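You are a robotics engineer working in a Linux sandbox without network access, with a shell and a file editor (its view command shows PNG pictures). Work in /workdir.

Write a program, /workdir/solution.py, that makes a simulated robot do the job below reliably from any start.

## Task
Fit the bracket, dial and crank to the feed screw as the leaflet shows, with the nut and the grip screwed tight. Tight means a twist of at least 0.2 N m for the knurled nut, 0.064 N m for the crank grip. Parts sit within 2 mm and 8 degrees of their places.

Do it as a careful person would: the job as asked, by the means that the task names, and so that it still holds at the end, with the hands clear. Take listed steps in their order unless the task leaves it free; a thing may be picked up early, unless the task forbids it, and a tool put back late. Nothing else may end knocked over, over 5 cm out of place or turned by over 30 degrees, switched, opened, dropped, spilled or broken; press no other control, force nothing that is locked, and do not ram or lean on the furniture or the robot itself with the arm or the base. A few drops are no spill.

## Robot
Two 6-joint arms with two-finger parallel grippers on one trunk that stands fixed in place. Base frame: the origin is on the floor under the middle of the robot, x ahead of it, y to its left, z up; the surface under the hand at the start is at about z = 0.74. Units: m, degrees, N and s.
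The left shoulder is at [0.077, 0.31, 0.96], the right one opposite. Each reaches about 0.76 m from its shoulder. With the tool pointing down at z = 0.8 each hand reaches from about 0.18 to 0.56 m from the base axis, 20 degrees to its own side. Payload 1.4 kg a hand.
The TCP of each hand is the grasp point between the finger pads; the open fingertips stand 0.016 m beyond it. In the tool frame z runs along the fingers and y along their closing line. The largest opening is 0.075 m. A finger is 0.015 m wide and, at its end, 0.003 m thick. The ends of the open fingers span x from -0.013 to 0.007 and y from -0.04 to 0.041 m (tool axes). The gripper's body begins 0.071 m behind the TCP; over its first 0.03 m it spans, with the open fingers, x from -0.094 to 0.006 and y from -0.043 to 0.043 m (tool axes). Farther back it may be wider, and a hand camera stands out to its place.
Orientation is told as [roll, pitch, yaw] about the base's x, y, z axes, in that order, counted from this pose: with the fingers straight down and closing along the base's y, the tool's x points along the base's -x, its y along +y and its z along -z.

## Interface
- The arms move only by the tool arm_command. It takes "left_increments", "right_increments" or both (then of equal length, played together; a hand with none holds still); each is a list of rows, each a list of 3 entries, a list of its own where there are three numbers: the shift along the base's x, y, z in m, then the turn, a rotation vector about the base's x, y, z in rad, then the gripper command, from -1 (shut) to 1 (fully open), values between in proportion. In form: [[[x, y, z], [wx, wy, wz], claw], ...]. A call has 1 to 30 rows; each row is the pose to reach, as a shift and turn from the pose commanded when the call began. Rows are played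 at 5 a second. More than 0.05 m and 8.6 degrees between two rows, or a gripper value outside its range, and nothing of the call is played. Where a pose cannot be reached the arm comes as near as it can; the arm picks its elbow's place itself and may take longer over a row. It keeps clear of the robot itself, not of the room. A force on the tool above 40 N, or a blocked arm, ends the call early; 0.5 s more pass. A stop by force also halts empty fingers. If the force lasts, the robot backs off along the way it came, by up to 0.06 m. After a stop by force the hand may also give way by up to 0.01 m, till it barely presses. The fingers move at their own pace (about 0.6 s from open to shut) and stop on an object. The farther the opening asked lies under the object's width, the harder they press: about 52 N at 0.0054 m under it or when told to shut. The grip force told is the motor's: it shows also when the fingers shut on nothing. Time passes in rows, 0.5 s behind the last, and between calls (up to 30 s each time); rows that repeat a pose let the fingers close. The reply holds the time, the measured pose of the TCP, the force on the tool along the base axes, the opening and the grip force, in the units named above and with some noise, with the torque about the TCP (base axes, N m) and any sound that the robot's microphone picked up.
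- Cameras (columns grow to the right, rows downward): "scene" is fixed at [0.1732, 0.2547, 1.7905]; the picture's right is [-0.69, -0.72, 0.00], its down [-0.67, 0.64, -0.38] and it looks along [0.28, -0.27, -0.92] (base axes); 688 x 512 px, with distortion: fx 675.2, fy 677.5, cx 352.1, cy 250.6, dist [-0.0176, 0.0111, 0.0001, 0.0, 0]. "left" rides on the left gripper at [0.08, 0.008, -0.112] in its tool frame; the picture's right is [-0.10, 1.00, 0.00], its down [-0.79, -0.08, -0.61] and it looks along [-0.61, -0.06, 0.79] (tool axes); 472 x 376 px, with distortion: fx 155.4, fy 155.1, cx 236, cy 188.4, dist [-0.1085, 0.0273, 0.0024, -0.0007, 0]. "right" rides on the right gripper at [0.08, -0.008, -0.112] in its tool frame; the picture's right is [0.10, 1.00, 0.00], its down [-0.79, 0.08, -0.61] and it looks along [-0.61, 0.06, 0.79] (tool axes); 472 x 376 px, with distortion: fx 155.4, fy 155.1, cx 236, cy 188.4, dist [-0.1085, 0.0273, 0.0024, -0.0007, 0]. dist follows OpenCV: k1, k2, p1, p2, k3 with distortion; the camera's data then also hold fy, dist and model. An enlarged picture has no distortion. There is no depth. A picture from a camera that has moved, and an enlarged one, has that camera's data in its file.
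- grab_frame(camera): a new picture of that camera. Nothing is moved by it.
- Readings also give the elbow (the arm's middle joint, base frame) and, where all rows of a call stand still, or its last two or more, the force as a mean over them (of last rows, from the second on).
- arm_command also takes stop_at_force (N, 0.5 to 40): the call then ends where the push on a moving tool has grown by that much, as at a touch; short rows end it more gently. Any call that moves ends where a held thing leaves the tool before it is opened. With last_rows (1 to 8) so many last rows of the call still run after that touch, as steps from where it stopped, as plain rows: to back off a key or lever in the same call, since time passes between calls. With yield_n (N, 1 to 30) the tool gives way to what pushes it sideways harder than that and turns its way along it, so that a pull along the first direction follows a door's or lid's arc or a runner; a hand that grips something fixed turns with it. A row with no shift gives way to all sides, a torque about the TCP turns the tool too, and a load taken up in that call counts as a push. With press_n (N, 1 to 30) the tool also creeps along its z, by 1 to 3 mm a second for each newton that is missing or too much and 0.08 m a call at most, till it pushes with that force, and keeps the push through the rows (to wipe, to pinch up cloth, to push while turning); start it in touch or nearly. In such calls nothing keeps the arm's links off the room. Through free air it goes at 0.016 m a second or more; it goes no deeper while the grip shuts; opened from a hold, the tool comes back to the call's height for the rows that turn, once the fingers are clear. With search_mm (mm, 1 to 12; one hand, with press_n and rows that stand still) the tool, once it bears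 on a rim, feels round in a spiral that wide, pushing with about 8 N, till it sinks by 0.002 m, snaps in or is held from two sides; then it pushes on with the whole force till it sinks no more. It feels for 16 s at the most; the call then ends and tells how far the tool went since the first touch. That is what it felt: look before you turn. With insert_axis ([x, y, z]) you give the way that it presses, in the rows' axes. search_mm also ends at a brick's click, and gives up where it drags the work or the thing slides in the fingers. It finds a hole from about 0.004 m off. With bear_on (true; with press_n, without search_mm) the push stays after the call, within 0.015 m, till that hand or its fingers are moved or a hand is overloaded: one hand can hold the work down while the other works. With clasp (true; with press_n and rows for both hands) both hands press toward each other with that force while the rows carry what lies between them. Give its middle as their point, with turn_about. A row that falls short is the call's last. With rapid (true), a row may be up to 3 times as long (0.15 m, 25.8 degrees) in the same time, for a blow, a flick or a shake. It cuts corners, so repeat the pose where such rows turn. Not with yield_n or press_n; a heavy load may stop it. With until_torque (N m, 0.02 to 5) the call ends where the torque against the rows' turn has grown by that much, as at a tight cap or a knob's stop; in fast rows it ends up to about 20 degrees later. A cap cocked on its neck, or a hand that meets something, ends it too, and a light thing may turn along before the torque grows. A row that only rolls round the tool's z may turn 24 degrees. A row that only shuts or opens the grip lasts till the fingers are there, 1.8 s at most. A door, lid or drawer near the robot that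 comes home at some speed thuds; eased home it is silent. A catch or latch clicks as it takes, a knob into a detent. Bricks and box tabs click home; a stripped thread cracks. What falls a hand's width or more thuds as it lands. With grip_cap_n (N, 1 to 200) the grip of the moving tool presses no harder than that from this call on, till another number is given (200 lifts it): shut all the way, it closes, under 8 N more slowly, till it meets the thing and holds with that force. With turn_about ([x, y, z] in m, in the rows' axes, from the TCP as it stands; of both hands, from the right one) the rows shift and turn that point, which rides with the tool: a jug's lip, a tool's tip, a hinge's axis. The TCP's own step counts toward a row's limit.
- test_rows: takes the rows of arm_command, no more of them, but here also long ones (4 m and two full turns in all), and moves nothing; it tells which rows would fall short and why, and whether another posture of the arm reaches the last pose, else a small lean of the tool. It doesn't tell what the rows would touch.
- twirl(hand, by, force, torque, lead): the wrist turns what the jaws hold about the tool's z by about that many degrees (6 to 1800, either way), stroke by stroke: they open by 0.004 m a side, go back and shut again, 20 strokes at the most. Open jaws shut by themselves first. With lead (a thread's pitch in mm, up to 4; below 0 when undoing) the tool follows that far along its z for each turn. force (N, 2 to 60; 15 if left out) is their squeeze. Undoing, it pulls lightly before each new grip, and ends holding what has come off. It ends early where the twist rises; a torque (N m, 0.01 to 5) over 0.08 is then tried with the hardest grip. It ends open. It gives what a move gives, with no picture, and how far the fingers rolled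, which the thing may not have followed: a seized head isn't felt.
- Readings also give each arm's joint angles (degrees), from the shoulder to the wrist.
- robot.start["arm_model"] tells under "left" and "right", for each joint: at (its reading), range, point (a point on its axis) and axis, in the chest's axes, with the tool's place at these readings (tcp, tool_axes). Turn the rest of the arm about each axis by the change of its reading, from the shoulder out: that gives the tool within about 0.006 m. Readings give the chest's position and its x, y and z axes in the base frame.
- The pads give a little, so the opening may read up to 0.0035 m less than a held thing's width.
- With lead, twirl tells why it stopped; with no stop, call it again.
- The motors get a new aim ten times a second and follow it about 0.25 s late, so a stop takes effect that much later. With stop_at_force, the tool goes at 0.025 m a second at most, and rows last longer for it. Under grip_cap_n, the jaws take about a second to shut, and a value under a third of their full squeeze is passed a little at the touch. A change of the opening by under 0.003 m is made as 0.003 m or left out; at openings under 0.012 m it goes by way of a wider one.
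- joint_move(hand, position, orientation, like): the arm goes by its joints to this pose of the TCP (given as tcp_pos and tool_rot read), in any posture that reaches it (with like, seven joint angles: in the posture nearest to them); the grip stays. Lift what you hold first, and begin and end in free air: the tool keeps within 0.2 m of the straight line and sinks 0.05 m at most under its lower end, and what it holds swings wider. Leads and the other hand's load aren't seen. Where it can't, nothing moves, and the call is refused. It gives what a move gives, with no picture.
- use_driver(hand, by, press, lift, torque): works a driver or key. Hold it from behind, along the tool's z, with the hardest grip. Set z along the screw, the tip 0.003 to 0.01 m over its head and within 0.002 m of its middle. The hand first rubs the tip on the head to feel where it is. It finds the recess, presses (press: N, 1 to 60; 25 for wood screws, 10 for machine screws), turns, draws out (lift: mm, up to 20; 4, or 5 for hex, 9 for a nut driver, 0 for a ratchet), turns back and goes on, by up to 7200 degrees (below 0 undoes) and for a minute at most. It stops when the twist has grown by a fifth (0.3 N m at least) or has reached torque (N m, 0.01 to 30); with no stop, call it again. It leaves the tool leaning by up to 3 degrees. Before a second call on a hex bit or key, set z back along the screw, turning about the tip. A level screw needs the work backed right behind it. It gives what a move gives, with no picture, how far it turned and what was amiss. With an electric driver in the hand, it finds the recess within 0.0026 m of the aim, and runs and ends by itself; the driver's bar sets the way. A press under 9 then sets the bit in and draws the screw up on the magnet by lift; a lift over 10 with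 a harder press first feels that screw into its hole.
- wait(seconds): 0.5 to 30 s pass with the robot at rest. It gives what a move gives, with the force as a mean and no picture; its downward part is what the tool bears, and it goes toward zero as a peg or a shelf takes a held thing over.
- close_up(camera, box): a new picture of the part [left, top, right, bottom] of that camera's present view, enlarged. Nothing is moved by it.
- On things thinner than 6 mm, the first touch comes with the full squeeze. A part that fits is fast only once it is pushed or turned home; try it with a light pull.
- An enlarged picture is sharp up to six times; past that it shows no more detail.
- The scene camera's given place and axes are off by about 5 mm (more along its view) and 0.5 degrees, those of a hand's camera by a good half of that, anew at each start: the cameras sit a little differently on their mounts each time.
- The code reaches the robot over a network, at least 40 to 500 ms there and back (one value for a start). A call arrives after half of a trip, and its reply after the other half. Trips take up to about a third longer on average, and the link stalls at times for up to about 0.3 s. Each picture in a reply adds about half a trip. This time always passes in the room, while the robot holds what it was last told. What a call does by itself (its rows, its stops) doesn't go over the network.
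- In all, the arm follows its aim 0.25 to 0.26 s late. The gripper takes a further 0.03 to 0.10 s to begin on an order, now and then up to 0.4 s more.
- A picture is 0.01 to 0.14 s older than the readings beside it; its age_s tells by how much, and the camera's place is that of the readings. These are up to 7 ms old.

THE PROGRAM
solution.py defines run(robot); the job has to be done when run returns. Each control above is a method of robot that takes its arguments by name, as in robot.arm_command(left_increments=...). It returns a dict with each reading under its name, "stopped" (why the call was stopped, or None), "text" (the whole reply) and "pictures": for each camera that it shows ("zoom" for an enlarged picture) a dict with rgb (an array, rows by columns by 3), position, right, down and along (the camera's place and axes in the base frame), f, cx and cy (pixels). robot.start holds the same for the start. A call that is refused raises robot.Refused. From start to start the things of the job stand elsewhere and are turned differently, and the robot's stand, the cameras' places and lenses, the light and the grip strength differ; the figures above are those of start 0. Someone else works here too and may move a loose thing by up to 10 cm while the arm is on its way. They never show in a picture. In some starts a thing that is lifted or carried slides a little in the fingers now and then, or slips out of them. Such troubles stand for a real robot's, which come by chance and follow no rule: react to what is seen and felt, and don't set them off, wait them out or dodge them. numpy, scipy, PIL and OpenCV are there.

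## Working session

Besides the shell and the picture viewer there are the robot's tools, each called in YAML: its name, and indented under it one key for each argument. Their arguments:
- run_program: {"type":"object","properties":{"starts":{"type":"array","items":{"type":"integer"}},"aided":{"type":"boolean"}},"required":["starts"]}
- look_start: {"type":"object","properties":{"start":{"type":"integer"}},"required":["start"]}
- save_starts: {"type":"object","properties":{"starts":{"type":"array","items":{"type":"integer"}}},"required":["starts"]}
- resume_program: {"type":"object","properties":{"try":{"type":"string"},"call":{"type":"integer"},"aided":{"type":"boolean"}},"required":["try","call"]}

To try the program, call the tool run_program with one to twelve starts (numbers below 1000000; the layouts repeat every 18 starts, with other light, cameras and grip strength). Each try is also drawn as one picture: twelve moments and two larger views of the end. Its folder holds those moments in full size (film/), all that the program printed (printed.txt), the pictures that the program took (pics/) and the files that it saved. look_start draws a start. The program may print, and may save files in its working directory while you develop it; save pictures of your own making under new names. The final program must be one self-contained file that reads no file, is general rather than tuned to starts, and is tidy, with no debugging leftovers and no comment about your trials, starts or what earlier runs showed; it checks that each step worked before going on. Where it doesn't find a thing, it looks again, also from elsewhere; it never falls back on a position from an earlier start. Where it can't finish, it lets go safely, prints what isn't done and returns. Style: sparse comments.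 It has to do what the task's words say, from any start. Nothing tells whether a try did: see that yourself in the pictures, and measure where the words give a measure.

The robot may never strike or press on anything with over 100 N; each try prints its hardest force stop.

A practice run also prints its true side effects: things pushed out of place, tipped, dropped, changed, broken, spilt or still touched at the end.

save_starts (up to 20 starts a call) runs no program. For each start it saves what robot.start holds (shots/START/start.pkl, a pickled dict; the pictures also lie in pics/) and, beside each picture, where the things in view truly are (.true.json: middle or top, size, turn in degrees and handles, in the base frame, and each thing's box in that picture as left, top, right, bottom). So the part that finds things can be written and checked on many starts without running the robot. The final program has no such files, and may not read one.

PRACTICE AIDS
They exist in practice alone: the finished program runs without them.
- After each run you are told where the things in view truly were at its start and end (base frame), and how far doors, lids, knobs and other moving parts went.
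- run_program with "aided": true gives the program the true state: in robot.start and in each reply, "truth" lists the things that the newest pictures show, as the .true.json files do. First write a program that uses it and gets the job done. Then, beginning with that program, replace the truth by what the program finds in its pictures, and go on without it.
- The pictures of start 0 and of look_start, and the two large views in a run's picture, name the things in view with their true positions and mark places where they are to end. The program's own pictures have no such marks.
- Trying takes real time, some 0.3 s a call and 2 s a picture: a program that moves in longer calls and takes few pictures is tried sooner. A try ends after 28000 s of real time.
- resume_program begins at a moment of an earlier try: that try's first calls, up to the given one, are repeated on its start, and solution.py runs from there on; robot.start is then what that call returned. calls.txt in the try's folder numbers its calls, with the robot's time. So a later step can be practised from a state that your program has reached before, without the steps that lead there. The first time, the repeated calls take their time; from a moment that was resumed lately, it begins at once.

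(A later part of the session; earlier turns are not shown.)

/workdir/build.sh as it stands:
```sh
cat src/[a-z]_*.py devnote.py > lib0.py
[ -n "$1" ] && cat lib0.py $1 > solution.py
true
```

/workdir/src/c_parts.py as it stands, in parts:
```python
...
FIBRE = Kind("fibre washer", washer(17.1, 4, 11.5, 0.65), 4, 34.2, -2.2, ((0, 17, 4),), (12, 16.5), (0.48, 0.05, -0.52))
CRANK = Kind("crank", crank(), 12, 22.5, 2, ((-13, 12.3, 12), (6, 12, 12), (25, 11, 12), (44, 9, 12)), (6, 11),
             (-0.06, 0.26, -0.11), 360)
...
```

```bash
cd /workdir && sed -i 's/crank(), 12, 22.5, 2/crank(), 12, 22, 2/' src/c_parts.py && sh build.sh e0.py && nproc && (for i in 0 1 2 3; do python3 t10.py $(seq $i 4 17) > /tmp/p$i.txt 2>&1 & done; wait; cat /tmp/p[0-3].txt | sort -n)
```

```text
2
0 TH l12 p45 -40>-40|BR r12 p45 49>3|TH r12 p45 50>30|HU r12 p45 62>30|DI l10 p45 -15>-40|FI r11 p45 20>30|CR r14 p45 90>90|BL l11 p45 -60>-40|NU (first 120; r45 100..-40) r10 p45 19>70|GR (first 125; r45 95..-45) r12 p45 -10>70 4s
1 TH r12 p45 60>30|BR l12 p45 -6>-37|TH l12 p40 0>-40|HU l12 p45 19>-40|DI l10 p45 21>-40|FI l11 p45 -40>-40|CR r9 p45 90>90|BL l11 p45 -50>-40|NU {r7 p132 70>-50}(first 85; l45 45..-95) r10 p70 130>70|GR (first 80; l45 40..-100) r12 p45 20>70 4s
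2 TH l12 p45 -30>-40|BR l11 p45 -68>-7|TH r12 p45 50>30|HU l12 p45 -11>-40|DI l10 p45 -2>-40|FI l11 p45 -50>-40|CR r11 p45 90>90|BL r11 p45 10>30|NU (first 100; r65 100..-40) r10 p45 7>70|GR (first 110; r55 95..-45) r12 p45 0>70 5s
3 TH r12 p45 40>30|BR l10 p52 35>-67|TH r12 p45 50>30|HU r12 p52 54>30|DI l10 p45 -3>-40|FI r11 p45 20>30|CR r13 p45 90>90|BL r11 p45 10>30|NU (first 115; r45 95..-45) r10 p45 -5>70|GR (first 120; r45 90..-50) r12 p45 -10>70 4s
4 TH l12 p45 -40>-40|BR r12 p45 57>73|TH r12 p45 50>30|HU l12 p45 -5>-40|DI r10 p45 61>30|FI r11 p45 20>30|CR r14 p45 90>90|BL l11 p45 -60>-40|NU (first 120; r45 100..-40) r10 p45 40>70|GR (first 125; r45 95..-45) r12 p45 -10>70 5s
5 TH l12 p45 -20>-40|BR l11 p45 -57>-17|TH l12 p45 -20>-40|HU l12 p45 -4>-40|DI l9 p45 -42>-40|FI l11 p45 -40>-40|CR [r6 p52 90>30]r18 p72 30>90|BL l11 p45 -50>-40|NU (first 75; l65 30..-90) r10 p52 1>60|GR (first 55; r75 90..-35) r12 p45 0>40 5s
6 TH l12 p45 -30>-40|BR r11 p45 37>-17|TH r12 p45 50>30|HU l12 p45 2>-40|DI l10 p45 -10>-40|FI l11 p45 -50>-40|CR r11 p45 90>90|BL r11 p45 10>30|NU (first 100; r65 100..-40) r10 p45 12>70|GR (first 110; r55 95..-45) r12 p45 0>70 5s
7 TH l12 p45 -30>-40|BR r12 p45 37>-7|TH r12 p45 50>30|HU l12 p45 -5>-40|DI l10 p45 -10>-40|FI l11 p45 -50>-40|CR r11 p45 90>90|BL r11 p45 10>30|NU (first 100; r65 100..-40) r10 p45 45>70|GR (first 110; r55 95..-45) r12 p45 0>70 5s
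8 TH l12 p45 -30>-40|BR r12 p45 45>63|TH l12 p45 -20>-40|HU l12 p45 6>-40|DI l10 p45 7>-40|FI l11 p45 -50>-40|CR r14 p45 90>90|BL l11 p45 -60>-40|NU (first 105; l45 35..-105) l10 p45 -62>0|GR (first 110; r45 105..-35) r12 p45 10>70 5s
9 TH l12 p45 -10>-40|BR l12 p45 -6>-17|TH l12 p45 0>-40|HU l12 p45 21>-40|DI l10 p45 12>-40|FI l11 p45 -40>-40|CR [r7 p45 90>30]r16 p60 30>90|BL l11 p45 -50>-40|NU (first 55; l45 50..-90) r10 p52 23>60|GR (first 75; l55 45..-95) r12 p52 20>70 5s
10 TH r12 p45 40>30|BR r3 p40 61>63|TH r12 p45 40>30|HU l5 p52 -6>-40|DI r10 p52 42>30|FI r11 p45 10>30|CR [r2 p40 90>30]r11 p72 30>90|BL r11 p45 10>30|NU {r9 p132 10>-90}(first 115; r55 85..-40) r10 p70 90>70|GR (first 100; r65 85..-50) r12 p45 -10>60 5s
11 TH r12 p45 40>30|BR r12 p45 57>73|TH r12 p45 50>30|HU l12 p52 -8>-40|DI l10 p45 -1>-40|FI r11 p45 20>30|CR r13 p45 90>90|BL r11 p45 10>30|NU (first 115; r45 95..-45) r10 p45 33>70|GR (first 120; r45 90..-50) r12 p45 -10>70 5s
12 TH r12 p45 50>30|BR l11 p45 3>-87|TH l12 p45 -30>-40|HU l12 p45 0>-40|DI r10 p45 60>30|FI r11 p45 30>30|CR r14 p45 90>90|BL l11 p45 -60>-40|NU (first 100; r45 105..-35) l9 p45 -53>0|GR (first 120; r45 100..-40) r12 p45 0>70 5s
13 TH l12 p45 -30>-40|BR l12 p45 -11>-57|TH r12 p45 50>30|HU l12 p45 0>-40|DI l10 p45 -2>-40|FI l11 p45 -50>-40|CR r11 p45 90>90|BL r11 p45 10>30|NU (first 100; r65 100..-40) r10 p45 -11>70|GR (first 110; r55 95..-45) r12 p45 0>70 4s
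14 TH l12 p45 -20>-40|BR l12 p45 4>-37|TH r12 p45 60>30|HU l12 p45 6>-40|DI l10 p45 0>-40|FI r11 p45 40>30|CR r14 p45 90>90|BL r11 p45 30>30|NU (first 85; l45 40..-100) r10 p45 27>70|GR (first 95; l45 35..-105) r12 p45 10>70 5s
15 TH r12 p45 50>30|BR r12 p45 39>43|TH l12 p45 -20>-40|HU l12 p45 5>-40|DI l10 p45 2>-40|FI r11 p45 30>30|CR [r7 p45 90>30]r13 p45 30>90|BL r11 p45 20>30|NU (first 90; l55 35..-95) r10 p45 2>70|GR (first 100; r55 95..-35) r12 p45 10>70 5s
16 TH l12 p45 -20>-40|BR r12 p45 68>43|TH l12 p45 -10>-40|HU l12 p45 4>-40|DI l10 p45 14>-40|FI l11 p45 -40>-40|CR r8 p52 90>90|BL l11 p45 -50>-40|NU (first 50; l45 40..-95) r10 p45 22>50|GR (first 75; l75 40..-100) r12 p45 10>60 3s
17 TH l12 p45 -30>-40|BR r11 p45 71>-17|TH l12 p45 -20>-40|HU l12 p45 7>-40|DI l10 p45 -1>-40|FI l11 p45 -50>-40|CR r14 p45 90>90|BL l11 p45 -60>-40|NU (first 100; l45 35..-105) r10 p45 8>70|GR (first 110; r45 105..-35) r12 p45 10>70 3s
```

run_program:
  starts: [36,37,41,46,53,33]
  aided: true

```text
start 36: the program crashed; ended at 703 s after 557 calls; force stops 0; side effects: none; picture: runs/031_start36/film.png
truly, at the start (base frame, m): thrust race middle [0.365, 0.025, 0.766], turned -90.0 degrees; thrust race middle [0.365, 0.085, 0.766], turned -90.0 degrees; screw bracket middle [0.44, 0.041, 0.765], turned 139.0 degrees; dial hub middle [0.365, 0.239, 0.768], turned -8.0 degrees; graduated dial middle [0.541, 0.21, 0.764], turned -85.0 degrees; fibre washer middle [0.365, -0.195, 0.764], turned -90.0 degrees; crank arm middle [0.48, -0.249, 0.768], turned -90.0 degrees; black washer middle [0.365, -0.26, 0.764], turned -90.0 degrees; knurled nut middle [0.556, -0.176, 0.763], turned -171.0 degrees; crank grip middle [0.48, -0.355, 0.788], turned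 -90.0 degrees
truly, at the end (base frame, m): thrust race middle [0.48, -0.085, 0.876], turned -90.0 degrees; thrust race middle [0.48, -0.085, 0.851], turned -110.0 degrees; screw bracket middle [0.48, -0.086, 0.866], turned 93.0 degrees; dial hub middle [0.48, -0.085, 0.894], turned -39.0 degrees; graduated dial middle [0.48, -0.085, 0.894], turned -114.0 degrees; fibre washer middle [0.48, -0.085, 0.905], turned -80.0 degrees; crank arm middle [0.48, -0.099, 0.913], turned -90.0 degrees; black washer middle [0.48, -0.085, 0.922], turned -67.0 degrees; knurled nut middle [0.556, -0.176, 0.763], turned -171.0 degrees; crank grip middle [0.48, -0.355, 0.788], turned -90.0 degrees; feed screw middle [0.48, -0.085, 0.845], turned -90.0 degrees; feed screw board middle [0.445, -0.085, 0.758], turned -90.0 degrees; leaflet middle [0.728, -0.051, 0.873], turned -90.0 degrees
too many troubles

start 37: the program ran to its end; ended at 1391 s after 895 calls; force stops 0; side effects: none; picture: runs/031_start37/film.png
truly, at the start (base frame, m): thrust race middle [0.365, 0.225, 0.766], turned -90.0 degrees; thrust race middle [0.365, 0.285, 0.766], turned -90.0 degrees; screw bracket middle [0.513, 0.219, 0.765], turned 124.0 degrees; dial hub middle [0.477, 0.41, 0.768], turned 99.0 degrees; graduated dial middle [0.399, 0.424, 0.764], turned -19.0 degrees; fibre washer middle [0.365, 0.005, 0.764], turned -90.0 degrees; crank arm middle [0.48, -0.049, 0.768], turned -90.0 degrees; black washer middle [0.365, -0.06, 0.764], turned -90.0 degrees; knurled nut middle [0.269, -0.056, 0.747], turned 57.0 degrees; crank grip middle [0.48, -0.155, 0.788], turned -90.0 degrees; feed screw middle [0.48, 0.115, 0.845], turned -90.0 degrees; feed screw board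 middle [0.445, 0.115, 0.758], turned -90.0 degrees; leaflet middle [0.726, 0.187, 0.873], turned -85.0 degrees
truly, at the end (base frame, m): thrust race middle [0.48, 0.115, 0.876], turned -134.0 degrees; screw bracket middle [0.48, 0.115, 0.866], turned 90.0 degrees; graduated dial middle [0.48, 0.115, 0.893], turned -83.0 degrees; fibre washer middle [0.48, 0.116, 0.904], turned -92.0 degrees; crank arm middle [0.478, 0.102, 0.913], turned -95.0 degrees; black washer middle [0.48, 0.115, 0.921], turned -83.0 degrees; knurled nut middle [0.48, 0.115, 0.93], turned -42.0 degrees; crank grip middle [0.476, 0.071, 0.941], turned -158.0 degrees; feed screw middle [0.48, 0.115, 0.845], turned -90.0 degrees
Stopped: the grip wasn't found. Not done: grip

start 41: the program crashed; ended at 435 s after 441 calls; force stops 0; side effects: none; picture: runs/031_start41/film.png
truly, at the start (base frame, m): thrust race middle [0.465, 0.125, 0.766], turned -90.0 degrees; thrust race middle [0.465, 0.185, 0.766], turned -90.0 degrees; screw bracket middle [0.439, 0.032, 0.765], turned 53.0 degrees; dial hub middle [0.626, 0.231, 0.768], turned -4.0 degrees; graduated dial middle [0.472, 0.302, 0.764], turned 38.0 degrees; fibre washer middle [0.465, -0.095, 0.764], turned -90.0 degrees; crank arm middle [0.58, -0.149, 0.768], turned -90.0 degrees; black washer middle [0.465, -0.16, 0.764], turned -90.0 degrees; knurled nut middle [0.434, -0.309, 0.763], turned 101.0 degrees; crank grip middle [0.58, -0.255, 0.788], turned -90.0 degrees
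truly, at the end (base frame, m): screw bracket middle [0.58, 0.014, 0.866], turned 93.0 degrees; dial hub middle [0.58, 0.014, 0.894], turned -41.0 degrees; graduated dial middle [0.58, 0.014, 0.894], turned 50.0 degrees; fibre washer middle [0.58, 0.014, 0.905], turned -80.0 degrees; crank arm middle [0.578, -0.119, 0.767], turned -92.0 degrees; black washer middle [0.465, -0.16, 0.764], turned -90.0 degrees; knurled nut middle [0.434, -0.309, 0.763], turned 101.0 degrees; crank grip middle [0.58, -0.255, 0.788], turned -90.0 degrees; feed screw middle [0.58, 0.014, 0.845], turned -90.0 degrees; feed screw board middle [0.545, 0.015, 0.758], turned -90.0 degrees; leaflet middle [0.815, -0.097, 0.873], turned -89.0 degrees
too many troubles

start 46: the program crashed; ended at 694 s after 610 calls; force stops 0; side effects: none; picture: runs/031_start46/film.png
truly, at the start (base frame, m): thrust race middle [0.465, 0.025, 0.766], turned -90.0 degrees; thrust race middle [0.465, 0.085, 0.766], turned -90.0 degrees; screw bracket middle [0.395, -0.065, 0.761], turned 95.0 degrees; dial hub middle [0.599, 0.207, 0.768], turned -16.0 degrees; graduated dial middle [0.503, 0.201, 0.764], turned 172.0 degrees; fibre washer middle [0.465, -0.195, 0.764], turned -90.0 degrees; crank arm middle [0.58, -0.249, 0.768], turned -90.0 degrees; black washer middle [0.465, -0.26, 0.764], turned -90.0 degrees; knurled nut middle [0.528, -0.477, 0.747], turned 59.0 degrees; crank grip middle [0.58, -0.355, 0.788], turned -90.0 degrees; feed screw middle [0.58, -0.085, 0.845], turned -90.0 degrees; feed screw board middle [0.545, -0.085, 0.758], turned -90.0 degrees
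truly, at the end (base frame, m): screw bracket middle [0.58, -0.085, 0.866], turned 93.0 degrees; dial hub middle [0.58, -0.085, 0.894], turned -47.0 degrees; graduated dial middle [0.581, -0.085, 0.894], turned 161.0 degrees; fibre washer middle [0.581, -0.086, 0.905], turned -70.0 degrees; crank arm middle [0.568, -0.092, 0.924], turned -151.0 degrees; black washer middle [0.465, -0.26, 0.764], turned -90.0 degrees; knurled nut middle [0.528, -0.477, 0.747], turned 59.0 degrees; crank grip middle [0.58, -0.355, 0.788], turned -90.0 degrees; feed screw middle [0.58, -0.085, 0.845], turned -90.0 degrees; feed screw board middle [0.545, -0.085, 0.758], turned -90.0 degrees
too many troubles

start 53: the program ran to its end; ended at 868 s after 636 calls; force stops 0; side effects: none; picture: runs/031_start53/film.png
truly, at the start (base frame, m): thrust race middle [0.365, 0.125, 0.766], turned -90.0 degrees; thrust race middle [0.365, 0.185, 0.766], turned -90.0 degrees; screw bracket middle [0.289, 0.012, 0.761], turned -178.0 degrees; dial hub middle [0.412, 0.357, 0.768], turned -13.0 degrees; graduated dial middle [0.501, 0.294, 0.764], turned -61.0 degrees; fibre washer middle [0.365, -0.095, 0.764], turned -90.0 degrees; crank arm middle [0.48, -0.149, 0.768], turned -90.0 degrees; black washer middle [0.365, -0.16, 0.764], turned -90.0 degrees; knurled nut middle [0.574, -0.165, 0.763], turned 148.0 degrees; crank grip middle [0.48, -0.255, 0.788], turned -90.0 degrees; feed screw middle [0.48, 0.015, 0.845], turned -90.0 degrees; feed screw board middle [0.445, 0.015, 0.758], turned -90.0 degrees
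truly, at the end (base frame, m): thrust race middle [0.48, 0.015, 0.876], turned -110.0 degrees; screw bracket middle [0.48, 0.015, 0.866], turned 91.0 degrees; dial hub middle [0.48, 0.015, 0.894], turned -62.0 degrees; graduated dial middle [0.48, 0.015, 0.894], turned -101.0 degrees; fibre washer middle [0.48, 0.016, 0.905], turned -78.0 degrees; crank arm middle [0.48, 0.002, 0.913], turned -90.0 degrees; black washer middle [0.48, 0.015, 0.922], turned -69.0 degrees; knurled nut middle [0.48, 0.015, 0.938], turned 105.0 degrees; crank grip middle [0.48, -0.255, 0.788], turned -90.0 degrees
Stopped: the nut wasn't found. Not done: nut, grip

start 33: the program crashed; ended at 506 s after 419 calls; force stops 0; side effects: none; picture: runs/031_start33/film.png
truly, at the start (base frame, m): thrust race middle [0.415, 0.125, 0.766], turned -90.0 degrees; thrust race middle [0.415, 0.185, 0.766], turned -90.0 degrees; screw bracket middle [0.501, 0.137, 0.765], turned 89.0 degrees; dial hub middle [0.564, 0.316, 0.768], turned 175.0 degrees; graduated dial middle [0.455, 0.325, 0.764], turned 162.0 degrees; fibre washer middle [0.415, -0.095, 0.764], turned -90.0 degrees; crank arm middle [0.53, -0.149, 0.768], turned -90.0 degrees; black washer middle [0.415, -0.16, 0.764], turned -90.0 degrees; knurled nut middle [0.526, -0.304, 0.763], turned 12.0 degrees; crank grip middle [0.53, -0.255, 0.788], turned -90.0 degrees; feed screw middle [0.53, 0.015, 0.845], turned -90.0 degrees; feed screw board middle [0.495, 0.015, 0.758], turned -90.0 degrees
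truly, at the end (base frame, m): thrust race middle [0.53, 0.015, 0.851], turned -111.0 degrees; thrust race middle [0.53, 0.015, 0.876], turned -111.0 degrees; screw bracket middle [0.53, 0.014, 0.866], turned 94.0 degrees; dial hub middle [0.53, 0.014, 0.894], turned 131.0 degrees; graduated dial middle [0.531, 0.014, 0.894], turned 121.0 degrees; fibre washer middle [0.531, 0.014, 0.905], turned -90.0 degrees; crank arm middle [0.533, -0.13, 0.768], turned -90.0 degrees; black washer middle [0.415, -0.16, 0.764], turned -90.0 degrees; knurled nut middle [0.525, -0.301, 0.768], turned 91.0 degrees; crank grip middle [0.53, -0.255, 0.788], turned -90.0 degrees; feed screw middle [0.53, 0.015, 0.845], turned -90.0 degrees; feed screw board middle [0.495, 0.015, 0.758], turned -90.0 degrees; leaflet middle [0.773, 0.1, 0.873], turned -87.0 degrees
too many troubles
```

```bash
cd /workdir; for s in 36 37 41; do echo == $s; grep "PLAN\|TROUBLE\|BLOCKED\|STOPPED\|SHORT\|TEXT\|inspect" runs/031_start$s/notes.txt | cut -c1-170; done
```

```text
== 36
7s PLAN thrust race  right 11.9 pitch 45.0 50.0 30.3
8s inspect thrust race 0.863 [-0.4 0.0 -0.5 0.3 -0.1 -20.1] #39 #40
9s PLAN bracket  right 11.5 pitch 45.0 39.7 -6.717
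10s inspect bracket 0.755 [-0.1 -0.6 -0.3 -0.1 0.4 93.1] #56 #57
11s PLAN thrust race  left 11.9 pitch 45.0 -40.0 -39.7
12s BLOCKED False 0.119
13s inspect thrust race 0.593 [-0.2 0.1 2.6 -0.1 0.4 -0.0] #78 #79
13s PLAN thrust race  right 5.569 pitch 45.0 30.2 30.3
13s TROUBLE Lost the fingers didn't get round the thrust race
14s inspect thrust race 0.531 [-0.3 -0.1 2.2 -0.1 0.1 0.2] #82 #83
14s PLAN thrust race  right 4.617 pitch 60.0 30.5 30.3
14s TROUBLE Lost the fingers didn't get round the thrust race
14s inspect thrust race 0.467 [0.6 -0.7 3.1 -0.0 0.5 0.5] #86 #87
14s PLAN thrust race  right 6.033 pitch 45.0 20.8 30.3
15s TROUBLE Lost the fingers didn't get round the thrust race
15s inspect thrust race 0.534 [-0.3 -0.1 1.9 -0.0 -0.0 0.8] #90 #91
15s PLAN hub  right 11.9 pitch 45.0 60.0 30.3
17s BLOCKED False 0.171
18s inspect hub 0.836 [-0.3 0.1 0.1 -0.1 -0.1 -29.7] #112 #113
18s PLAN dial  left 9.913 pitch 45.0 -10.0 -39.7
19s BLOCKED False 0.131
21s inspect dial 0.788 [0.1 -0.1 -0.2 0.0 0.2 -29.8] #136 #137
21s PLAN fibre washer  right 10.8 pitch 45.0 20.0 30.3
23s inspect fibre washer 0.821 [-0.1 0.3 0.1 0.1 -0.4 10.1] #155 #156
23s PLAN crank  right 14.2 pitch 45.0 90.3 90.3
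26s inspect crank 0.771 [-0.2 -0.4 0.1 1.6 -0.5 -89.8] #172 #173
26s PLAN black washer  left 10.8 pitch 45.0 -60.0 -39.7
28s inspect black washer 0.771 [-0.5 -0.0 0.6 1.6 -0.3 19.3] #187 #188
28s PLAN nut  right 9.880 pitch 45.0 10.0 70.3
29s TROUBLE Lost the nut isn't where it was
29s PLAN nut  right 9.862 pitch 45.0 10.0 70.3
29s TROUBLE Lost the nut isn't where it was
30s PLAN nut  right 9.862 pitch 45.0 10.000 70.3
30s TROUBLE Lost the nut isn't where it was
== 37
0s SHORT 2 right row 1 (row 1: joint 4 at its end (1 is at the shoulder); short by 0.005 m and 0.0 degrees)
11s PLAN thrust race  right 11.9 pitch 45.0 60.0 29.7
12s BLOCKED False 0.171
13s BLOCKED False 0.171
14s inspect thrust race 0.862 [0.2 -0.1 -0.5 -0.2 0.3 -30.0] #82 #83
14s PLAN bracket  left 11.9 pitch 45.0 -6.470 -37.3
16s inspect bracket 0.745 [-0.3 0.1 -0.4 -0.2 0.2 92.3] #98 #99
16s PLAN thrust race  left 11.9 pitch 45.0 -0.000 -40.3
18s inspect thrust race 0.667 [-0.4 0.2 -0.2 -0.0 0.0 -39.6] #114 #115
18s PLAN hub  left 11.9 pitch 45.0 20.0 -40.3
20s inspect hub 0.758 [-0.5 0.0 0.1 0.1 0.2 -59.8] #130 #131
20s PLAN dial  left 9.908 pitch 45.0 20.0 -40.3
22s inspect dial 0.752 [-0.2 -0.1 -0.3 -0.1 -0.1 -60.3] #146 #147
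22s PLAN fibre washer  left 10.7 pitch 45.0 -40.0 -40.3
24s inspect fibre washer 0.818 [-0.4 -0.2 -0.4 0.4 -0.1 0.9] #162 #163
24s PLAN crank  right 9.900 pitch 45.0 89.9 89.7
26s BLOCKED False 0.171
27s BLOCKED False 0.171
27s TROUBLE Refused row 1 steps farther than a row can; nothing moved
28s PLAN crank  right 10.4 pitch 45.0 49.5 89.7
28s STOPPED 484 stopped in row 5 (right hand): the held thing left the tool; the commanded pose is now the measured one
28s TROUBLE Lost the crank isn't between the fingers
30s PLAN crank  right 10.4 pitch 45.0 47.6 89.7
32s TROUBLE Trouble the crank can't be made out over its place
33s PLAN crank  right 10.4 pitch 45.0 50.2 89.7
35s BLOCKED False 0.153
36s inspect crank 0.546 [-0.8 0.2 0.5 1.5 2.4 -90.8] #230 #231
36s PLAN black washer  left 10.7 pitch 45.0 -50.0 -40.3
38s inspect black washer 0.648 [0.1 -0.5 1.0 2.7 -0.9 11.5] #244 #245
38s PLAN nut ferry right 7.429 pitch 132.0 70.0 -50.0
39s PLAN nut  right 10.2 pitch 70.0 129.8 69.7
41s inspect nut 0.721 [-0.0 -0.1 7.6 -0.2 -0.4 -13.4] #267
42s inspect nut 0.719 [-0.1 -0.0 5.3 0.2 -0.1 -0.0] #273
42s inspect nut 0.683 [-0.3 0.2 3.3 0.2 0.0 -0.0] #274
43s inspect nut 0.697 [-0.2 0.1 1.6 0.1 -0.1 -0.0] #275
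43s inspect nut 0.723 [0.2 -0.3 0.3 0.1 0.1 -0.0] #276
43s PLAN grip  right 11.9 pitch 45.0 20.0 69.7
44s inspect crank 0.512 [-3.3 1.4 0.2 1.5 -0.4 -90.4] #283 #284
45s inspect grip 0.490 [-0.1 -0.2 3.7 -0.4 -0.9 -29.1] #291
46s SHORT 824 left  row 14 (row 14: joint 4 at its end (1 is at the shoulder); short by 0.01 m and 1.0 degrees)
46s TROUBLE Trouble the left arm was stopped on its way: row 14 (row 14: joint 4 at its end (1 is at the shoulder); short by 0.01 m and 1.0 degrees)
46s SHORT 828 left  row 2 (row 2: joint 4 at its end (1 is at the shoulder); short by 0.008 m and 0.0 degrees)
46s TROUBLE Lost the fingers didn't get round the grip
46s SHORT 832 left  row 3 (row 3: joint 4 at its end (1 is at the shoulder); short by 0.011 m and 0.0 degrees)
46s inspect grip 0.401 [-0.2 -0.4 2.8 -0.4 0.3 44.7] #294 #295
== 41
6s PLAN thrust race  left 11.7 pitch 45.0 -20.0 -28.9
8s inspect thrust race 0.875 [-0.4 0.0 -0.5 -0.0 -0.1 -9.6] #40 #41
9s PLAN bracket  left 11.3 pitch 52.0 -35.1 4.135
10s BLOCKED False 0.171
11s BLOCKED False 0.171
12s inspect bracket 0.791 [0.0 -0.0 -0.4 0.3 -0.0 93.2] #68 #69
12s PLAN thrust race  left 11.8 pitch 45.0 -20.0 -28.9
13s inspect thrust race 0.736 [0.3 0.0 -0.3 0.0 -0.2 -9.3] #83 #84
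13s PLAN hub  left 11.5 pitch 52.0 -0.000 -38.9
15s BLOCKED False 0.127
16s BLOCKED False 0.127
17s inspect hub 0.824 [0.2 -0.4 -0.1 0.2 -0.2 -38.8] #115 #116
17s PLAN dial  left 9.239 pitch 45.0 -40.0 -28.9
19s inspect dial 0.755 [-0.6 -0.4 -0.3 0.1 -0.0 11.0] #130 #131
19s PLAN fibre washer  left 10.7 pitch 45.0 -40.0 -28.9
22s inspect fibre washer 0.847 [-0.3 -0.4 -0.2 0.1 0.0 10.1] #151 #152
22s PLAN crank  right 1.180 pitch 52.0 91.2 31.1
22s TROUBLE Lost the crank isn't between the fingers
24s TROUBLE Trouble no hand can take the crank where it lies
24s TROUBLE Trouble no hand can take the crank where it lies
24s TROUBLE Trouble no hand can take the crank where it lies
24s TROUBLE Trouble no hand can take the crank where it lies
24s TROUBLE Trouble no hand can take the crank where it lies
```

```bash
cd /workdir && for s in 46 53 33; do echo == $s; grep "PLAN\|TROUBLE\|BLOCKED\|STOPPED\|SHORT\|TEXT\|inspect" runs/031_start$s/notes.txt | cut -c1-170; done
```

```text
== 46
7s PLAN thrust race  right 11.9 pitch 45.0 40.0 30.0
9s inspect thrust race 0.891 [-0.1 0.2 -0.5 0.2 -0.0 -10.5] #44 #45
9s PLAN bracket  right 4.420 pitch 40.0 61.8 63.0
11s BLOCKED False 0.171
11s BLOCKED False 0.171
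12s BLOCKED False 0.102
12s BLOCKED False 0.102
13s inspect bracket 0.777 [-0.4 0.1 -0.4 -0.0 -0.0 92.7] #80 #81
13s PLAN thrust race  right 11.9 pitch 45.0 40.0 30.0
15s inspect thrust race 0.728 [0.1 0.1 -0.3 -0.0 0.0 -10.4] #96 #97
15s PLAN hub  left 6.587 pitch 52.0 -10.000 -40.0
17s BLOCKED False 0.127
18s inspect hub 0.841 [0.1 -0.2 0.1 0.3 0.4 -29.8] #119 #120
18s PLAN dial  right 9.489 pitch 52.0 40.0 30.0
20s BLOCKED True 0.171
21s BLOCKED False 0.171
22s inspect dial 0.700 [0.4 -0.0 -0.2 0.2 0.0 -10.0] #149 #150
22s PLAN fibre washer  right 10.7 pitch 45.0 10.0 30.0
24s inspect fibre washer 0.835 [0.6 -0.6 -0.1 -0.0 0.0 19.0] #166 #167
24s PLAN crank  right 3.411 pitch 40.0 90.0 30.0
26s inspect crank 0.685 [-0.5 0.5 11.5 3.5 1.2 -151.1] #179 #180
27s PLAN crank  right 13.1 pitch 72.0 28.9 90.0
27s TROUBLE Lost the fingers didn't get round the crank
27s inspect crank 0.550 [-2.4 3.1 11.9 2.4 -1.2 -147.7] #183 #184
27s PLAN crank  right 13.1 pitch 72.0 32.3 90.0
27s TROUBLE Lost the fingers didn't get round the crank
28s inspect crank 0.609 [-0.2 -0.1 11.1 2.0 -0.2 -150.1] #187 #188
28s PLAN crank  right 13.1 pitch 72.0 29.9 90.0
28s TROUBLE Lost the fingers didn't get round the crank
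28s inspect crank 0.487 [-0.4 -0.9 8.6 0.1 0.2 -147.5] #191 #192
28s PLAN crank  right 13.1 pitch 72.0 32.5 90.0
28s TROUBLE Lost the fingers didn't get round the crank
29s inspect crank 0.517 [-2.5 2.8 9.2 0.6 -0.7 -147.1] #195 #196
29s PLAN crank  right 13.1 pitch 72.0 32.9 90.0
29s TROUBLE Lost the fingers didn't get round the crank
29s inspect crank 0.424 [0.8 0.1 11.2 0.8 -0.5 -149.0] #199 #200
42s TROUBLE Trouble no hand can take the crank where it lies
== 53
8s PLAN thrust race  left 11.9 pitch 45.0 -30.0 -40.0
10s inspect thrust race 0.841 [-0.1 -0.4 -0.5 -0.1 0.0 -9.6] #54 #55
10s PLAN bracket  right 11.2 pitch 45.0 71.4 -17.0
12s BLOCKED False 0.102
13s inspect bracket 0.715 [-0.1 -0.3 -0.5 -0.6 0.2 -87.7] #83 #84
14s PLAN thrust race  left 11.9 pitch 45.0 -20.0 -40.0
16s inspect thrust race 0.665 [-0.1 0.1 -0.4 0.1 0.4 -19.8] #103 #104
16s PLAN hub  left 11.9 pitch 45.0 10.000 -40.0
18s inspect hub 0.808 [-0.3 0.2 0.2 0.4 0.2 -49.6] #119 #120
18s PLAN dial  left 9.902 pitch 45.0 -0.000 -40.0
21s inspect dial 0.712 [-0.0 0.2 -0.3 -0.1 0.2 -40.1] #136 #137
21s PLAN fibre washer  left 10.7 pitch 45.0 -50.0 -40.0
23s inspect fibre washer 0.788 [0.4 0.2 -0.3 0.0 -0.2 10.7] #152 #153
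23s PLAN crank  right 14.4 pitch 45.0 89.7 90.0
25s BLOCKED False 0.153
26s BLOCKED False 0.153
27s inspect crank 0.472 [-0.4 -0.6 -0.4 0.9 0.6 -89.3] #177 #178
27s PLAN black washer  left 10.7 pitch 45.0 -60.0 -40.0
28s BLOCKED False 0.166
29s inspect black washer 0.580 [0.1 -0.7 1.0 2.5 -0.6 20.7] #195 #196
30s PLAN nut  right 9.854 pitch 45.0 10.0 70.0
32s SHORT 583 right row 2 (row 2: joint 4 at its end (1 is at the shoulder); short by 0.007 m and 0.0 degrees)
32s inspect nut 0.318 [-0.7 -0.7 4.3 0.0 -0.1 -44.0] #216
32s TROUBLE Lost the nut isn't seen on the screw
32s SHORT 586 right row 2 (row 2: joint 4 at its end (1 is at the shoulder); short by 0.006 m and 0.0 degrees)
32s inspect nut 0.398 [-2.5 2.9 6.4 0.2 -0.1 -44.1] #217 #218
== 33
7s PLAN thrust race  right 11.9 pitch 45.0 50.0 29.7
9s inspect thrust race 0.858 [0.2 0.0 -0.4 0.2 -0.1 -19.8] #44 #45
9s PLAN bracket  right 11.8 pitch 45.0 38.9 42.7
9s STOPPED 113 stopped in row 12 (right hand): the held thing left the tool; the commanded pose is now the measured one
9s TEXT 113 heard: thud
9s TROUBLE Lost the bracket isn't between the fingers
10s PLAN bracket  right 11.9 pitch 45.0 43.2 42.7
11s BLOCKED False 0.171
12s inspect bracket 0.781 [-0.1 -0.0 -0.2 0.1 0.1 94.1] #70 #71
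12s PLAN thrust race  left 11.9 pitch 45.0 -20.0 -40.3
14s inspect thrust race 0.727 [0.3 0.1 -0.4 -0.1 0.2 -20.2] #86 #87
14s PLAN hub  left 11.9 pitch 45.0 0.000 -40.3
16s inspect hub 0.723 [0.4 -0.1 -0.2 -0.2 0.1 -40.3] #104 #105
16s PLAN dial  left 9.864 pitch 45.0 -0.000 -40.3
18s inspect dial 0.780 [0.8 -0.9 -0.4 -0.1 -0.0 -40.1] #120 #121
19s PLAN fibre washer  right 10.8 pitch 45.0 30.0 29.7
21s inspect fibre washer 0.825 [0.5 -0.1 -0.3 -0.3 -0.0 0.5] #136 #137
21s PLAN crank  right 8.665 pitch 45.0 90.0 89.7
22s TROUBLE Trouble the crank can't be made out over its place
23s TROUBLE Lost the crank didn't stay where it was set down
25s TROUBLE Trouble no hand can take the crank where it lies
25s TROUBLE Trouble no hand can take the crank where it lies
25s TROUBLE Trouble no hand can take the crank where it lies
```

```bash
cd /workdir && cat show.sh mont.py; awk '/PLAN thrust race  left/,/PLAN hub/' runs/031_start36/notes.txt | cut -c1-170 | head -90
```

```text
d=${D:-$(ls -d runs/* | tail -1)}; date +%T; echo $d; grep -v "${1:-glide\|travel\|look \|sight}" $d/notes.txt | cut -d' ' -f2- | cut -c1-${W:-150} | tail -${N:-80}
import sys,glob
from PIL import Image, ImageDraw
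def mont(files,out,cols=3,crop=None,scale=1.0,label=True):
    ims=[]
    for f in files:
        im=Image.open(f).convert('RGB') if isinstance(f,str) else Image.fromarray(f)
        if crop: im=im.crop(crop)
        if scale!=1: im=im.resize((int(im.width*scale),int(im.height*scale)),Image.LANCZOS)
        if label and isinstance(f,str): ImageDraw.Draw(im).text((3,3),f.split('/')[-1],fill=(0,255,255))
        ims.append(im)
    w=max(i.width for i in ims);h=max(i.height for i in ims)
    W=Image.new('RGB',(w*cols,h*((len(ims)+cols-1)//cols)))
    for i,im in enumerate(ims): W.paste(im,(w*(i%cols),h*(i//cols)))
    W.save(out)
if __name__=='__main__':
    mont(sys.argv[4:],sys.argv[1],int(sys.argv[2]),scale=float(sys.argv[3]))
11s PLAN thrust race  left 11.9 pitch 45.0 -40.0 -39.7
11s travel right [290.0 -430.0 1030.0] 0
11s travel left [362.6 28.3 813.9] 0
11s look left 0.608 [0.2 4.1 0.9 0.4 0.5 -0.0] #58
11s measure thrust race 0 (0.458 0.856) [-114.3 111.3 7.1] 0.014 0.000 #59
11s moved [0.8 1.6 0.1 -0.0 -0.0 0.0] (0.800 0.800 0.800)
11s   glide 0.045 [0.2 -0.3 2.6 -0.6 -0.7 0.6] [0.1 -0.1 0.6] [0.6 0.9 2.3]
11s   glide 0.038 [1.5 -0.4 1.9 -0.6 -0.7 0.6] [0.5 -0.2 1.2] [1.0 -0.1 3.1]
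11s   glide 0.031 [0.7 -0.5 1.0 -0.6 -0.8 0.5] [0.7 -0.4 1.5] [-1.3 2.0 2.2]
11s   glide 0.023 [0.3 -0.4 1.1 -0.4 -0.6 0.5] [0.8 -0.5 1.8] [-0.3 -0.5 2.5]
11s   glide 0.026 [-0.9 0.8 -1.8 -0.1 -0.2 0.4] [0.5 -0.3 1.3] [2.3 -1.5 -2.3]
11s   glide 0.025 [0.6 0.4 -0.8 -0.2 -0.4 0.5] [0.7 -0.2 1.0] [1.5 -1.0 -1.1]
11s held 0.839 [-0.4 0.5 0.7 0.1 0.1 0.0] at [-114.7 112.0 7.8] 0.060 #60
11s width 24.9 22.4
11s held 0.841 [-0.5 0.1 -0.1 0.1 0.1 0.0] at [-115.1 111.8 41.4] 0.080 #61
11s grasp miss [1.1 0.1 -0.7 -0.4 -0.2 -0.3]
11s travel left [479.1 -81.7 973.1] 0
11s look left 0.687 [-0.5 -0.3 1.1 0.1 -0.2 -0.0] #62
11s watch 90 1.526 0.994 0.272
11s travel right [314.2 -152.2 957.3] 0
11s look right 0.706 [-1.4 -1.4 -1.1 -0.2 0.2 -0.2] #63
11s   sight 0.786 [0.3 0.3 0.3]
11s   sight 0.784 [0.0 0.3 0.6]
12s held 0.857 [-0.4 -0.3 -0.4 0.1 0.1 0.0] at [-2.6 1.1 201.0] 0.720 #64 #65
12s    TRUE thrust race [-3.0 1.0 205.0] foot/top [201.0 210.0] tilt 1 yaw -90.0
12s    TRUE thrust race [0.0 0.0 96.0] foot/top [92.0 101.0] tilt 0 yaw -110.0
12s   glide 0.213 [-0.2 0.5 1.3 -0.7 -0.5 0.4] [0.7 -0.0 1.4] [-3.8 3.3 0.4]
12s   glide 0.208 [-0.6 -1.0 1.6 -0.6 -0.6 0.2] [0.5 -0.3 1.9] [5.7 -5.9 1.0]
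12s   glide 0.206 [-0.0 0.1 -0.9 -0.5 -0.4 0.2] [0.5 -0.3 1.6] [5.1 -4.0 1.5]
12s   sight 0.719 [1.3 0.6 1.4]
12s   sight 0.831 [0.2 0.3 0.4]
12s held 0.842 [-0.5 -0.9 -1.2 -0.1 -0.1 -0.0] at [-0.8 -0.8 187.1] 0.472 #66 #67
12s    TRUE thrust race [-1.0 -1.0 192.0] foot/top [187.0 196.0] tilt 1 yaw -90.0
12s    TRUE thrust race [0.0 0.0 96.0] foot/top [92.0 101.0] tilt 0 yaw -110.0
12s   glide 0.201 [-0.4 0.3 0.9 -0.2 -0.3 0.2] [0.3 -0.2 1.9] [3.7 -2.8 1.3]
12s   glide 0.200 [-0.8 0.2 -2.4 -0.2 -0.2 0.2] [0.1 -0.1 1.3] [3.3 -2.2 1.4]
12s   glide 0.192 [1.0 0.1 2.0 -0.4 -0.3 0.2] [0.4 -0.0 1.9] [3.3 -4.0 0.9]
12s   glide 0.191 [-0.1 -0.5 -1.6 -0.2 -0.3 0.2] [0.3 -0.2 1.4] [-3.9 3.1 -0.9]
12s   glide 0.192 [-0.1 0.4 -2.0 -0.2 -0.2 0.2] [0.3 -0.1 0.8] [1.7 -1.9 1.8]
12s   glide 0.189 [0.1 -0.4 0.3 -0.2 -0.3 0.2] [0.3 -0.2 0.9] [2.7 -2.9 1.2]
12s   sight 0.707 [1.9 1.6 1.3]
12s   sight 0.780 [0.2 0.0 0.6]
12s held 0.839 [-0.7 -0.7 0.3 -0.0 0.0 0.0] at [-0.9 -0.3 171.3] 0.321 #68 #69
12s    TRUE thrust race [-1.0 -1.0 176.0] foot/top [171.0 180.0] tilt 1 yaw -90.0
12s    TRUE thrust race [0.0 0.0 96.0] foot/top [92.0 101.0] tilt 0 yaw -110.0
12s   glide 0.186 [-0.4 0.0 -0.9 -0.3 -0.3 0.1] [0.2 -0.2 0.7] [-2.5 0.9 1.0]
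12s   glide 0.180 [-0.2 0.6 0.0 -0.3 -0.4 0.1] [0.2 0.0 0.7] [0.3 -0.4 2.2]
12s   glide 0.179 [-1.5 1.5 -3.7 0.0 0.1 0.1] [-0.3 0.5 0.1] [2.3 -0.9 4.3]
12s   sight 0.503 [2.2 1.5 1.1]
12s   sight 0.838 [1.8 -1.1 0.7]
12s held 0.803 [-1.4 1.2 0.6 -0.0 -0.0 -0.0] at [0.2 -0.8 161.0] 0.157 #70 #71
12s    TRUE thrust race [2.0 -2.0 166.0] foot/top [162.0 171.0] tilt 0 yaw -90.0
12s    TRUE thrust race [1.0 -1.0 97.0] foot/top [92.0 102.0] tilt 1 yaw -110.0
12s BLOCKED False 0.119
12s   glide 0.180 [1.3 -1.1 2.2 -0.2 -0.1 0.1] [0.1 0.1 0.7] [-0.7 0.5 -2.5]
12s   glide 0.185 [1.6 -1.2 1.0 -0.2 -0.2 0.1] [0.6 -0.2 1.0] [4.4 -5.3 -0.1]
12s   glide 0.188 [0.5 -0.5 2.0 0.0 0.1 0.1] [0.8 -0.4 1.6] [0.7 -0.1 -3.5]
12s   glide 0.192 [-0.8 0.2 -1.7 0.2 0.3 0.0] [0.5 -0.4 1.1] [-3.0 3.0 -2.3]
12s   glide 0.192 [-0.6 0.5 -1.9 0.2 0.3 0.0] [0.4 -0.2 0.5] [-0.1 -0.6 0.3]
12s   glide 0.190 [0.1 -0.1 0.0 0.0 0.1 0.1] [0.4 -0.3 0.5] [-0.9 0.9 -0.1]
12s   sight 0.749 [1.8 1.4 0.5]
12s   sight 0.809 [0.4 -0.2 0.4]
12s held 0.874 [1.6 -1.1 0.1 0.1 0.1 0.0] at [1.3 -1.1 172.1] 0.036 #72 #73
12s    TRUE thrust race [1.0 -1.0 177.0] foot/top [172.0 181.0] tilt 0 yaw -90.0
12s    TRUE thrust race [0.0 0.0 96.0] foot/top [92.0 101.0] tilt 0 yaw -110.0
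12s   glide 0.191 [-1.3 1.4 -0.9 0.0 0.1 0.1] [0.0 0.2 0.3] [0.0 -0.2 -1.5]
12s   glide 0.189 [-0.7 0.1 0.7 -0.2 -0.2 0.1] [-0.2 0.2 0.5] [3.6 -3.4 -0.5]
12s   sight 0.734 [2.1 1.4 1.7]
12s   sight 0.841 [0.3 -0.2 0.3]
12s held 0.861 [-0.3 0.0 -1.2 0.0 0.0 0.0] at [0.4 -0.1 170.2] 0.183 #74 #75
12s    TRUE thrust race [0.0 -1.0 175.0] foot/top [170.0 179.0] tilt 0 yaw -90.0
12s    TRUE thrust race [0.0 0.0 96.0] foot/top [92.0 101.0] tilt 0 yaw -110.0
12s   glide 0.185 [0.6 -0.3 -0.6 -0.4 -0.4 0.2] [0.0 0.1 0.3] [-0.3 2.2 1.4]
12s   glide 0.179 [0.9 -0.4 1.0 -0.4 -0.4 0.2] [0.3 0.0 0.6] [-2.7 2.0 0.3]
12s   glide 0.175 [-0.6 -0.2 0.2 -0.4 -0.5 0.1] [0.1 -0.0 0.6] [0.5 -0.9 1.7]
12s   glide 0.171 [0.4 0.0 -1.1 -0.4 -0.5 0.2] [0.2 -0.0 0.3] [-0.1 -1.0 2.1]
12s   glide 0.165 [0.2 -0.8 0.8 -0.3 -0.4 0.1] [0.3 -0.3 0.6] [0.0 -1.0 2.2]
12s   glide 0.162 [0.2 0.3 -0.7 -0.4 -0.4 0.1] [0.4 -0.2 0.4] [-0.6 0.7 1.7]
12s   glide 0.156 [0.0 -0.4 0.5 -0.4 -0.4 0.1] [0.4 -0.3 0.5] [-0.5 0.5 1.5]
12s   glide 0.152 [-0.1 0.3 -0.5 -0.4 -0.4 0.1] [0.4 -0.2 0.3] [0.8 0.6 2.1]
12s   glide 0.147 [-0.1 -0.4 -0.2 -0.4 -0.4 0.1] [0.3 -0.3 0.3] [-0.4 -0.7 1.9]
12s   glide 0.141 [-0.1 0.4 0.8 -0.4 -0.4 0.1] [0.3 -0.1 0.5] [-0.6 1.3 1.6]
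12s   glide 0.138 [0.0 0.0 -1.1 -0.4 -0.4 0.1] [0.3 -0.1 0.2] [-0.6 0.0 1.9]
13s   sight 0.801 [1.7 1.6 0.6]
13s   sight 0.931 [0.4 -0.1 0.3]
13s held 0.883 [0.2 -0.0 1.3 -0.0 -0.0 0.0] at [0.1 0.0 120.6] 0.508 #76 #77
13s    TRUE thrust race [0.0 0.0 125.0] foot/top [121.0 130.0] tilt 0 yaw -90.0
13s    TRUE thrust race [0.0 0.0 96.0] foot/top [92.0 101.0] tilt 0 yaw -110.0
13s   sight 0.929 [2.1 1.3 1.7]
13s   sight 0.883 [0.5 -0.2 0.2]
```

```bash
cd /workdir && awk '/PLAN nut/,0' runs/031_start36/notes.txt | cut -c1-170 | head -40; grep "spot nut\|measure nut" runs/031_start36/notes.txt | head
```

```text
28s PLAN nut  right 9.880 pitch 45.0 10.0 70.3
28s travel left [290.0 430.0 1030.0] 0
28s travel right [553.1 -176.3 809.4] 0.015
28s look right 0.580 [0.1 -0.0 0.9 0.2 0.0 -0.1] #189
29s measure nut 0 (0.259 0.493) [76.3 -91.2 0.0] 0.015 0.000 #190
29s TROUBLE Lost the nut isn't where it was
29s    TRUE knurled nut [76.0 -91.0 8.0] foot/top [0.0 15.0] tilt 0 yaw -171.0
29s CHECKPOINT p8_1 call 539 t 674.0
29s travel right [489.5 -183.5 995.0] 0.002
29s look right 0.658 [0.2 0.2 -0.1 0.2 -0.0 0.1] #191
29s measure nut 0 (0.908) [76.0 -91.2 0.0] 0.001 -0.000 #192
29s measure nut 180 (0.557) [77.6 -91.3 15.0] 180.0 -121.9 #193
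29s spot nut 0.441 0.908 0.460 0.001
29s PLAN nut  right 9.862 pitch 45.0 10.0 70.3
29s travel right [553.4 -176.1 809.4] 0.015
29s look right 0.642 [-1.3 1.1 0.3 0.0 0.2 0.0] #194
29s measure nut 0 (0.289 0.498) [76.6 -92.0 0.0] 0.015 -0.000 #195
29s TROUBLE Lost the nut isn't where it was
29s    TRUE knurled nut [76.0 -91.0 8.0] foot/top [0.0 15.0] tilt 0 yaw -171.0
29s CHECKPOINT p8_2 call 548 t 687.6
30s travel right [489.8 -183.2 995.0] 0.002
30s look right 0.679 [-0.0 0.0 -0.5 0.0 -0.0 0.0] #196
30s measure nut 0 (0.898) [76.0 -91.2 0.0] 0.002 -0.000 #197
30s measure nut 180 (0.560) [77.7 -91.2 15.0] 180.0 -16.3 #198
30s spot nut 0.479 0.898 0.475 0.002
30s PLAN nut  right 9.862 pitch 45.0 10.000 70.3
30s travel right [553.5 -176.0 809.4] 0.015
30s look right 0.554 [0.5 0.2 -0.2 0.1 -0.1 -0.0] #199
30s measure nut 0 (0.275 0.526) [76.3 -91.1 0.1] 0.017 0.000 #200
30s TROUBLE Lost the nut isn't where it was
30s    TRUE knurled nut [76.0 -91.0 8.0] foot/top [0.0 15.0] tilt 0 yaw -171.0
6s measure nut 0 (0.833) [75.7 -91.5 0.0] 0.004 -0.000 #17
6s measure nut 180 (0.725) [78.4 -93.1 15.0] 180.0 -180.0 #18
6s spot nut 0.437 0.833 0.539 0.004
29s measure nut 0 (0.259 0.493) [76.3 -91.2 0.0] 0.015 0.000 #190
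29s measure nut 0 (0.908) [76.0 -91.2 0.0] 0.001 -0.000 #192
29s measure nut 180 (0.557) [77.6 -91.3 15.0] 180.0 -121.9 #193
29s spot nut 0.441 0.908 0.460 0.001
29s measure nut 0 (0.289 0.498) [76.6 -92.0 0.0] 0.015 -0.000 #195
30s measure nut 0 (0.898) [76.0 -91.2 0.0] 0.002 -0.000 #197
30s measure nut 180 (0.560) [77.7 -91.2 15.0] 180.0 -16.3 #198
```

```bash
cd /workdir/runs/031_start36/dbg && python3 ../../../mont.py /tmp/m.png 3 0.75 190.jpg 192.jpg 076.jpg 078.jpg 079.jpg 081.jpg; awk '/#76 #77/,/PLAN hub/' ../notes.txt | cut -c1-150 | head -50
```

```text
13s held 0.883 [0.2 -0.0 1.3 -0.0 -0.0 0.0] at [0.1 0.0 120.6] 0.508 #76 #77
13s    TRUE thrust race [0.0 0.0 125.0] foot/top [121.0 130.0] tilt 0 yaw -90.0
13s    TRUE thrust race [0.0 0.0 96.0] foot/top [92.0 101.0] tilt 0 yaw -110.0
13s   sight 0.929 [2.1 1.3 1.7]
13s   sight 0.883 [0.5 -0.2 0.2]
13s inspect thrust race 0.593 [-0.2 0.1 2.6 -0.1 0.4 -0.0] #78 #79
13s    TRUE thrust race [0.0 0.0 124.0] foot/top [118.0 130.0] tilt 5 yaw -90.0
13s    TRUE thrust race [0.0 0.0 96.0] foot/top [92.0 101.0] tilt 0 yaw -110.0
13s CHECKPOINT p2_1 call 217 t 273.5
13s PLAN thrust race  right 5.569 pitch 45.0 30.2 30.3
13s travel left [290.0 430.0 1030.0] 0
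13s travel right [477.6 -86.8 926.5] 0.000
13s look right 0.720 [-0.6 -1.0 0.0 0.2 -0.2 0.1] #80
13s   glide 0.158 [3.3 -0.3 5.5 0.4 -1.3 -1.3] [-0.8 -0.7 -1.7] [0.3 -0.4 2.0]
13s   glide 0.154 [2.8 -0.3 2.9 0.4 -1.1 -1.2] [-0.2 -0.8 -1.1] [1.9 1.1 2.1]
13s   glide 0.146 [2.6 1.0 4.2 0.5 -1.2 -1.0] [0.4 -0.5 -0.5] [-3.5 -1.8 0.0]
13s   glide 0.142 [0.7 -0.2 1.4 0.5 -0.8 -0.9] [0.6 -0.6 -0.1] [0.1 0.5 1.8]
13s   glide 0.137 [-1.2 0.1 -0.2 0.4 -0.4 -0.7] [0.2 -0.6 -0.1] [-0.9 -1.0 3.6]
13s held 0.387 [-0.1 -1.4 -2.5 0.0 -0.0 -0.0] at [-0.1 -1.7 117.1] 0.430 #81
13s TROUBLE Lost the fingers didn't get round the thrust race
13s    TRUE thrust race [0.0 0.0 124.0] foot/top [118.0 130.0] tilt 6 yaw -90.0
13s    TRUE thrust race [0.0 0.0 96.0] foot/top [92.0 101.0] tilt 0 yaw -110.0
13s CHECKPOINT p2_2 call 227 t 292.9
13s   sight 0.779 [1.5 0.9 -0.3]
14s   sight 0.907 [0.0 0.5 1.2]
14s inspect thrust race 0.531 [-0.3 -0.1 2.2 -0.1 0.1 0.2] #82 #83
14s    TRUE thrust race [0.0 0.0 124.0] foot/top [117.0 130.0] tilt 6 yaw -90.0
14s    TRUE thrust race [0.0 0.0 96.0] foot/top [92.0 101.0] tilt 0 yaw -110.0
14s PLAN thrust race  right 4.617 pitch 60.0 30.5 30.3
14s travel right [475.0 -88.5 924.2] 0.000
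14s look right 0.667 [0.8 0.9 -0.2 0.1 0.1 0.2] #84
14s   glide 0.154 [1.7 2.0 3.6 1.2 -1.1 -0.4] [0.7 0.0 0.5] [0.1 0.4 2.2]
14s   glide 0.148 [0.9 0.7 1.8 1.2 -1.0 -0.5] [1.0 0.2 1.0] [-0.8 -0.3 2.8]
14s   glide 0.140 [1.2 0.6 2.5 1.2 -1.0 -0.5] [1.4 0.4 1.6] [1.3 1.1 1.5]
14s   glide 0.134 [-0.3 -0.3 0.4 1.0 -0.8 -0.5] [1.3 0.3 1.8] [0.5 0.5 3.5]
14s held 0.438 [-0.8 1.3 -4.6 0.1 -0.2 0.0] at [-1.0 1.1 114.4] 0.162 #85
14s TROUBLE Lost the fingers didn't get round the thrust race
14s    TRUE thrust race [0.0 0.0 124.0] foot/top [117.0 130.0] tilt 6 yaw -90.0
14s    TRUE thrust race [0.0 0.0 96.0] foot/top [92.0 101.0] tilt 0 yaw -110.0
14s CHECKPOINT p2_3 call 239 t 305.6
14s   sight 0.762 [1.2 0.7 -0.1]
14s   sight 0.963 [-0.4 1.4 0.3]
14s inspect thrust race 0.467 [0.6 -0.7 3.1 -0.0 0.5 0.5] #86 #87
14s    TRUE thrust race [0.0 0.0 124.0] foot/top [117.0 130.0] tilt 6 yaw -90.0
14s    TRUE thrust race [0.0 0.0 96.0] foot/top [92.0 101.0] tilt 0 yaw -110.0
14s PLAN thrust race  right 6.033 pitch 45.0 20.8 30.3
14s travel right [478.0 -86.9 927.0] 0
14s look right 0.679 [-0.4 -0.7 0.1 0.1 -0.3 0.1] #88
14s   glide 0.168 [-1.6 -1.7 -1.4 0.0 -0.3 -1.1] [0.8 -0.2 1.3] [-4.8 -2.7 -1.2]
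14s   glide 0.160 [0.0 -0.6 -0.2 0.4 -1.0 -1.1] [0.8 -0.4 1.3] [-0.5 0.4 1.7]
```

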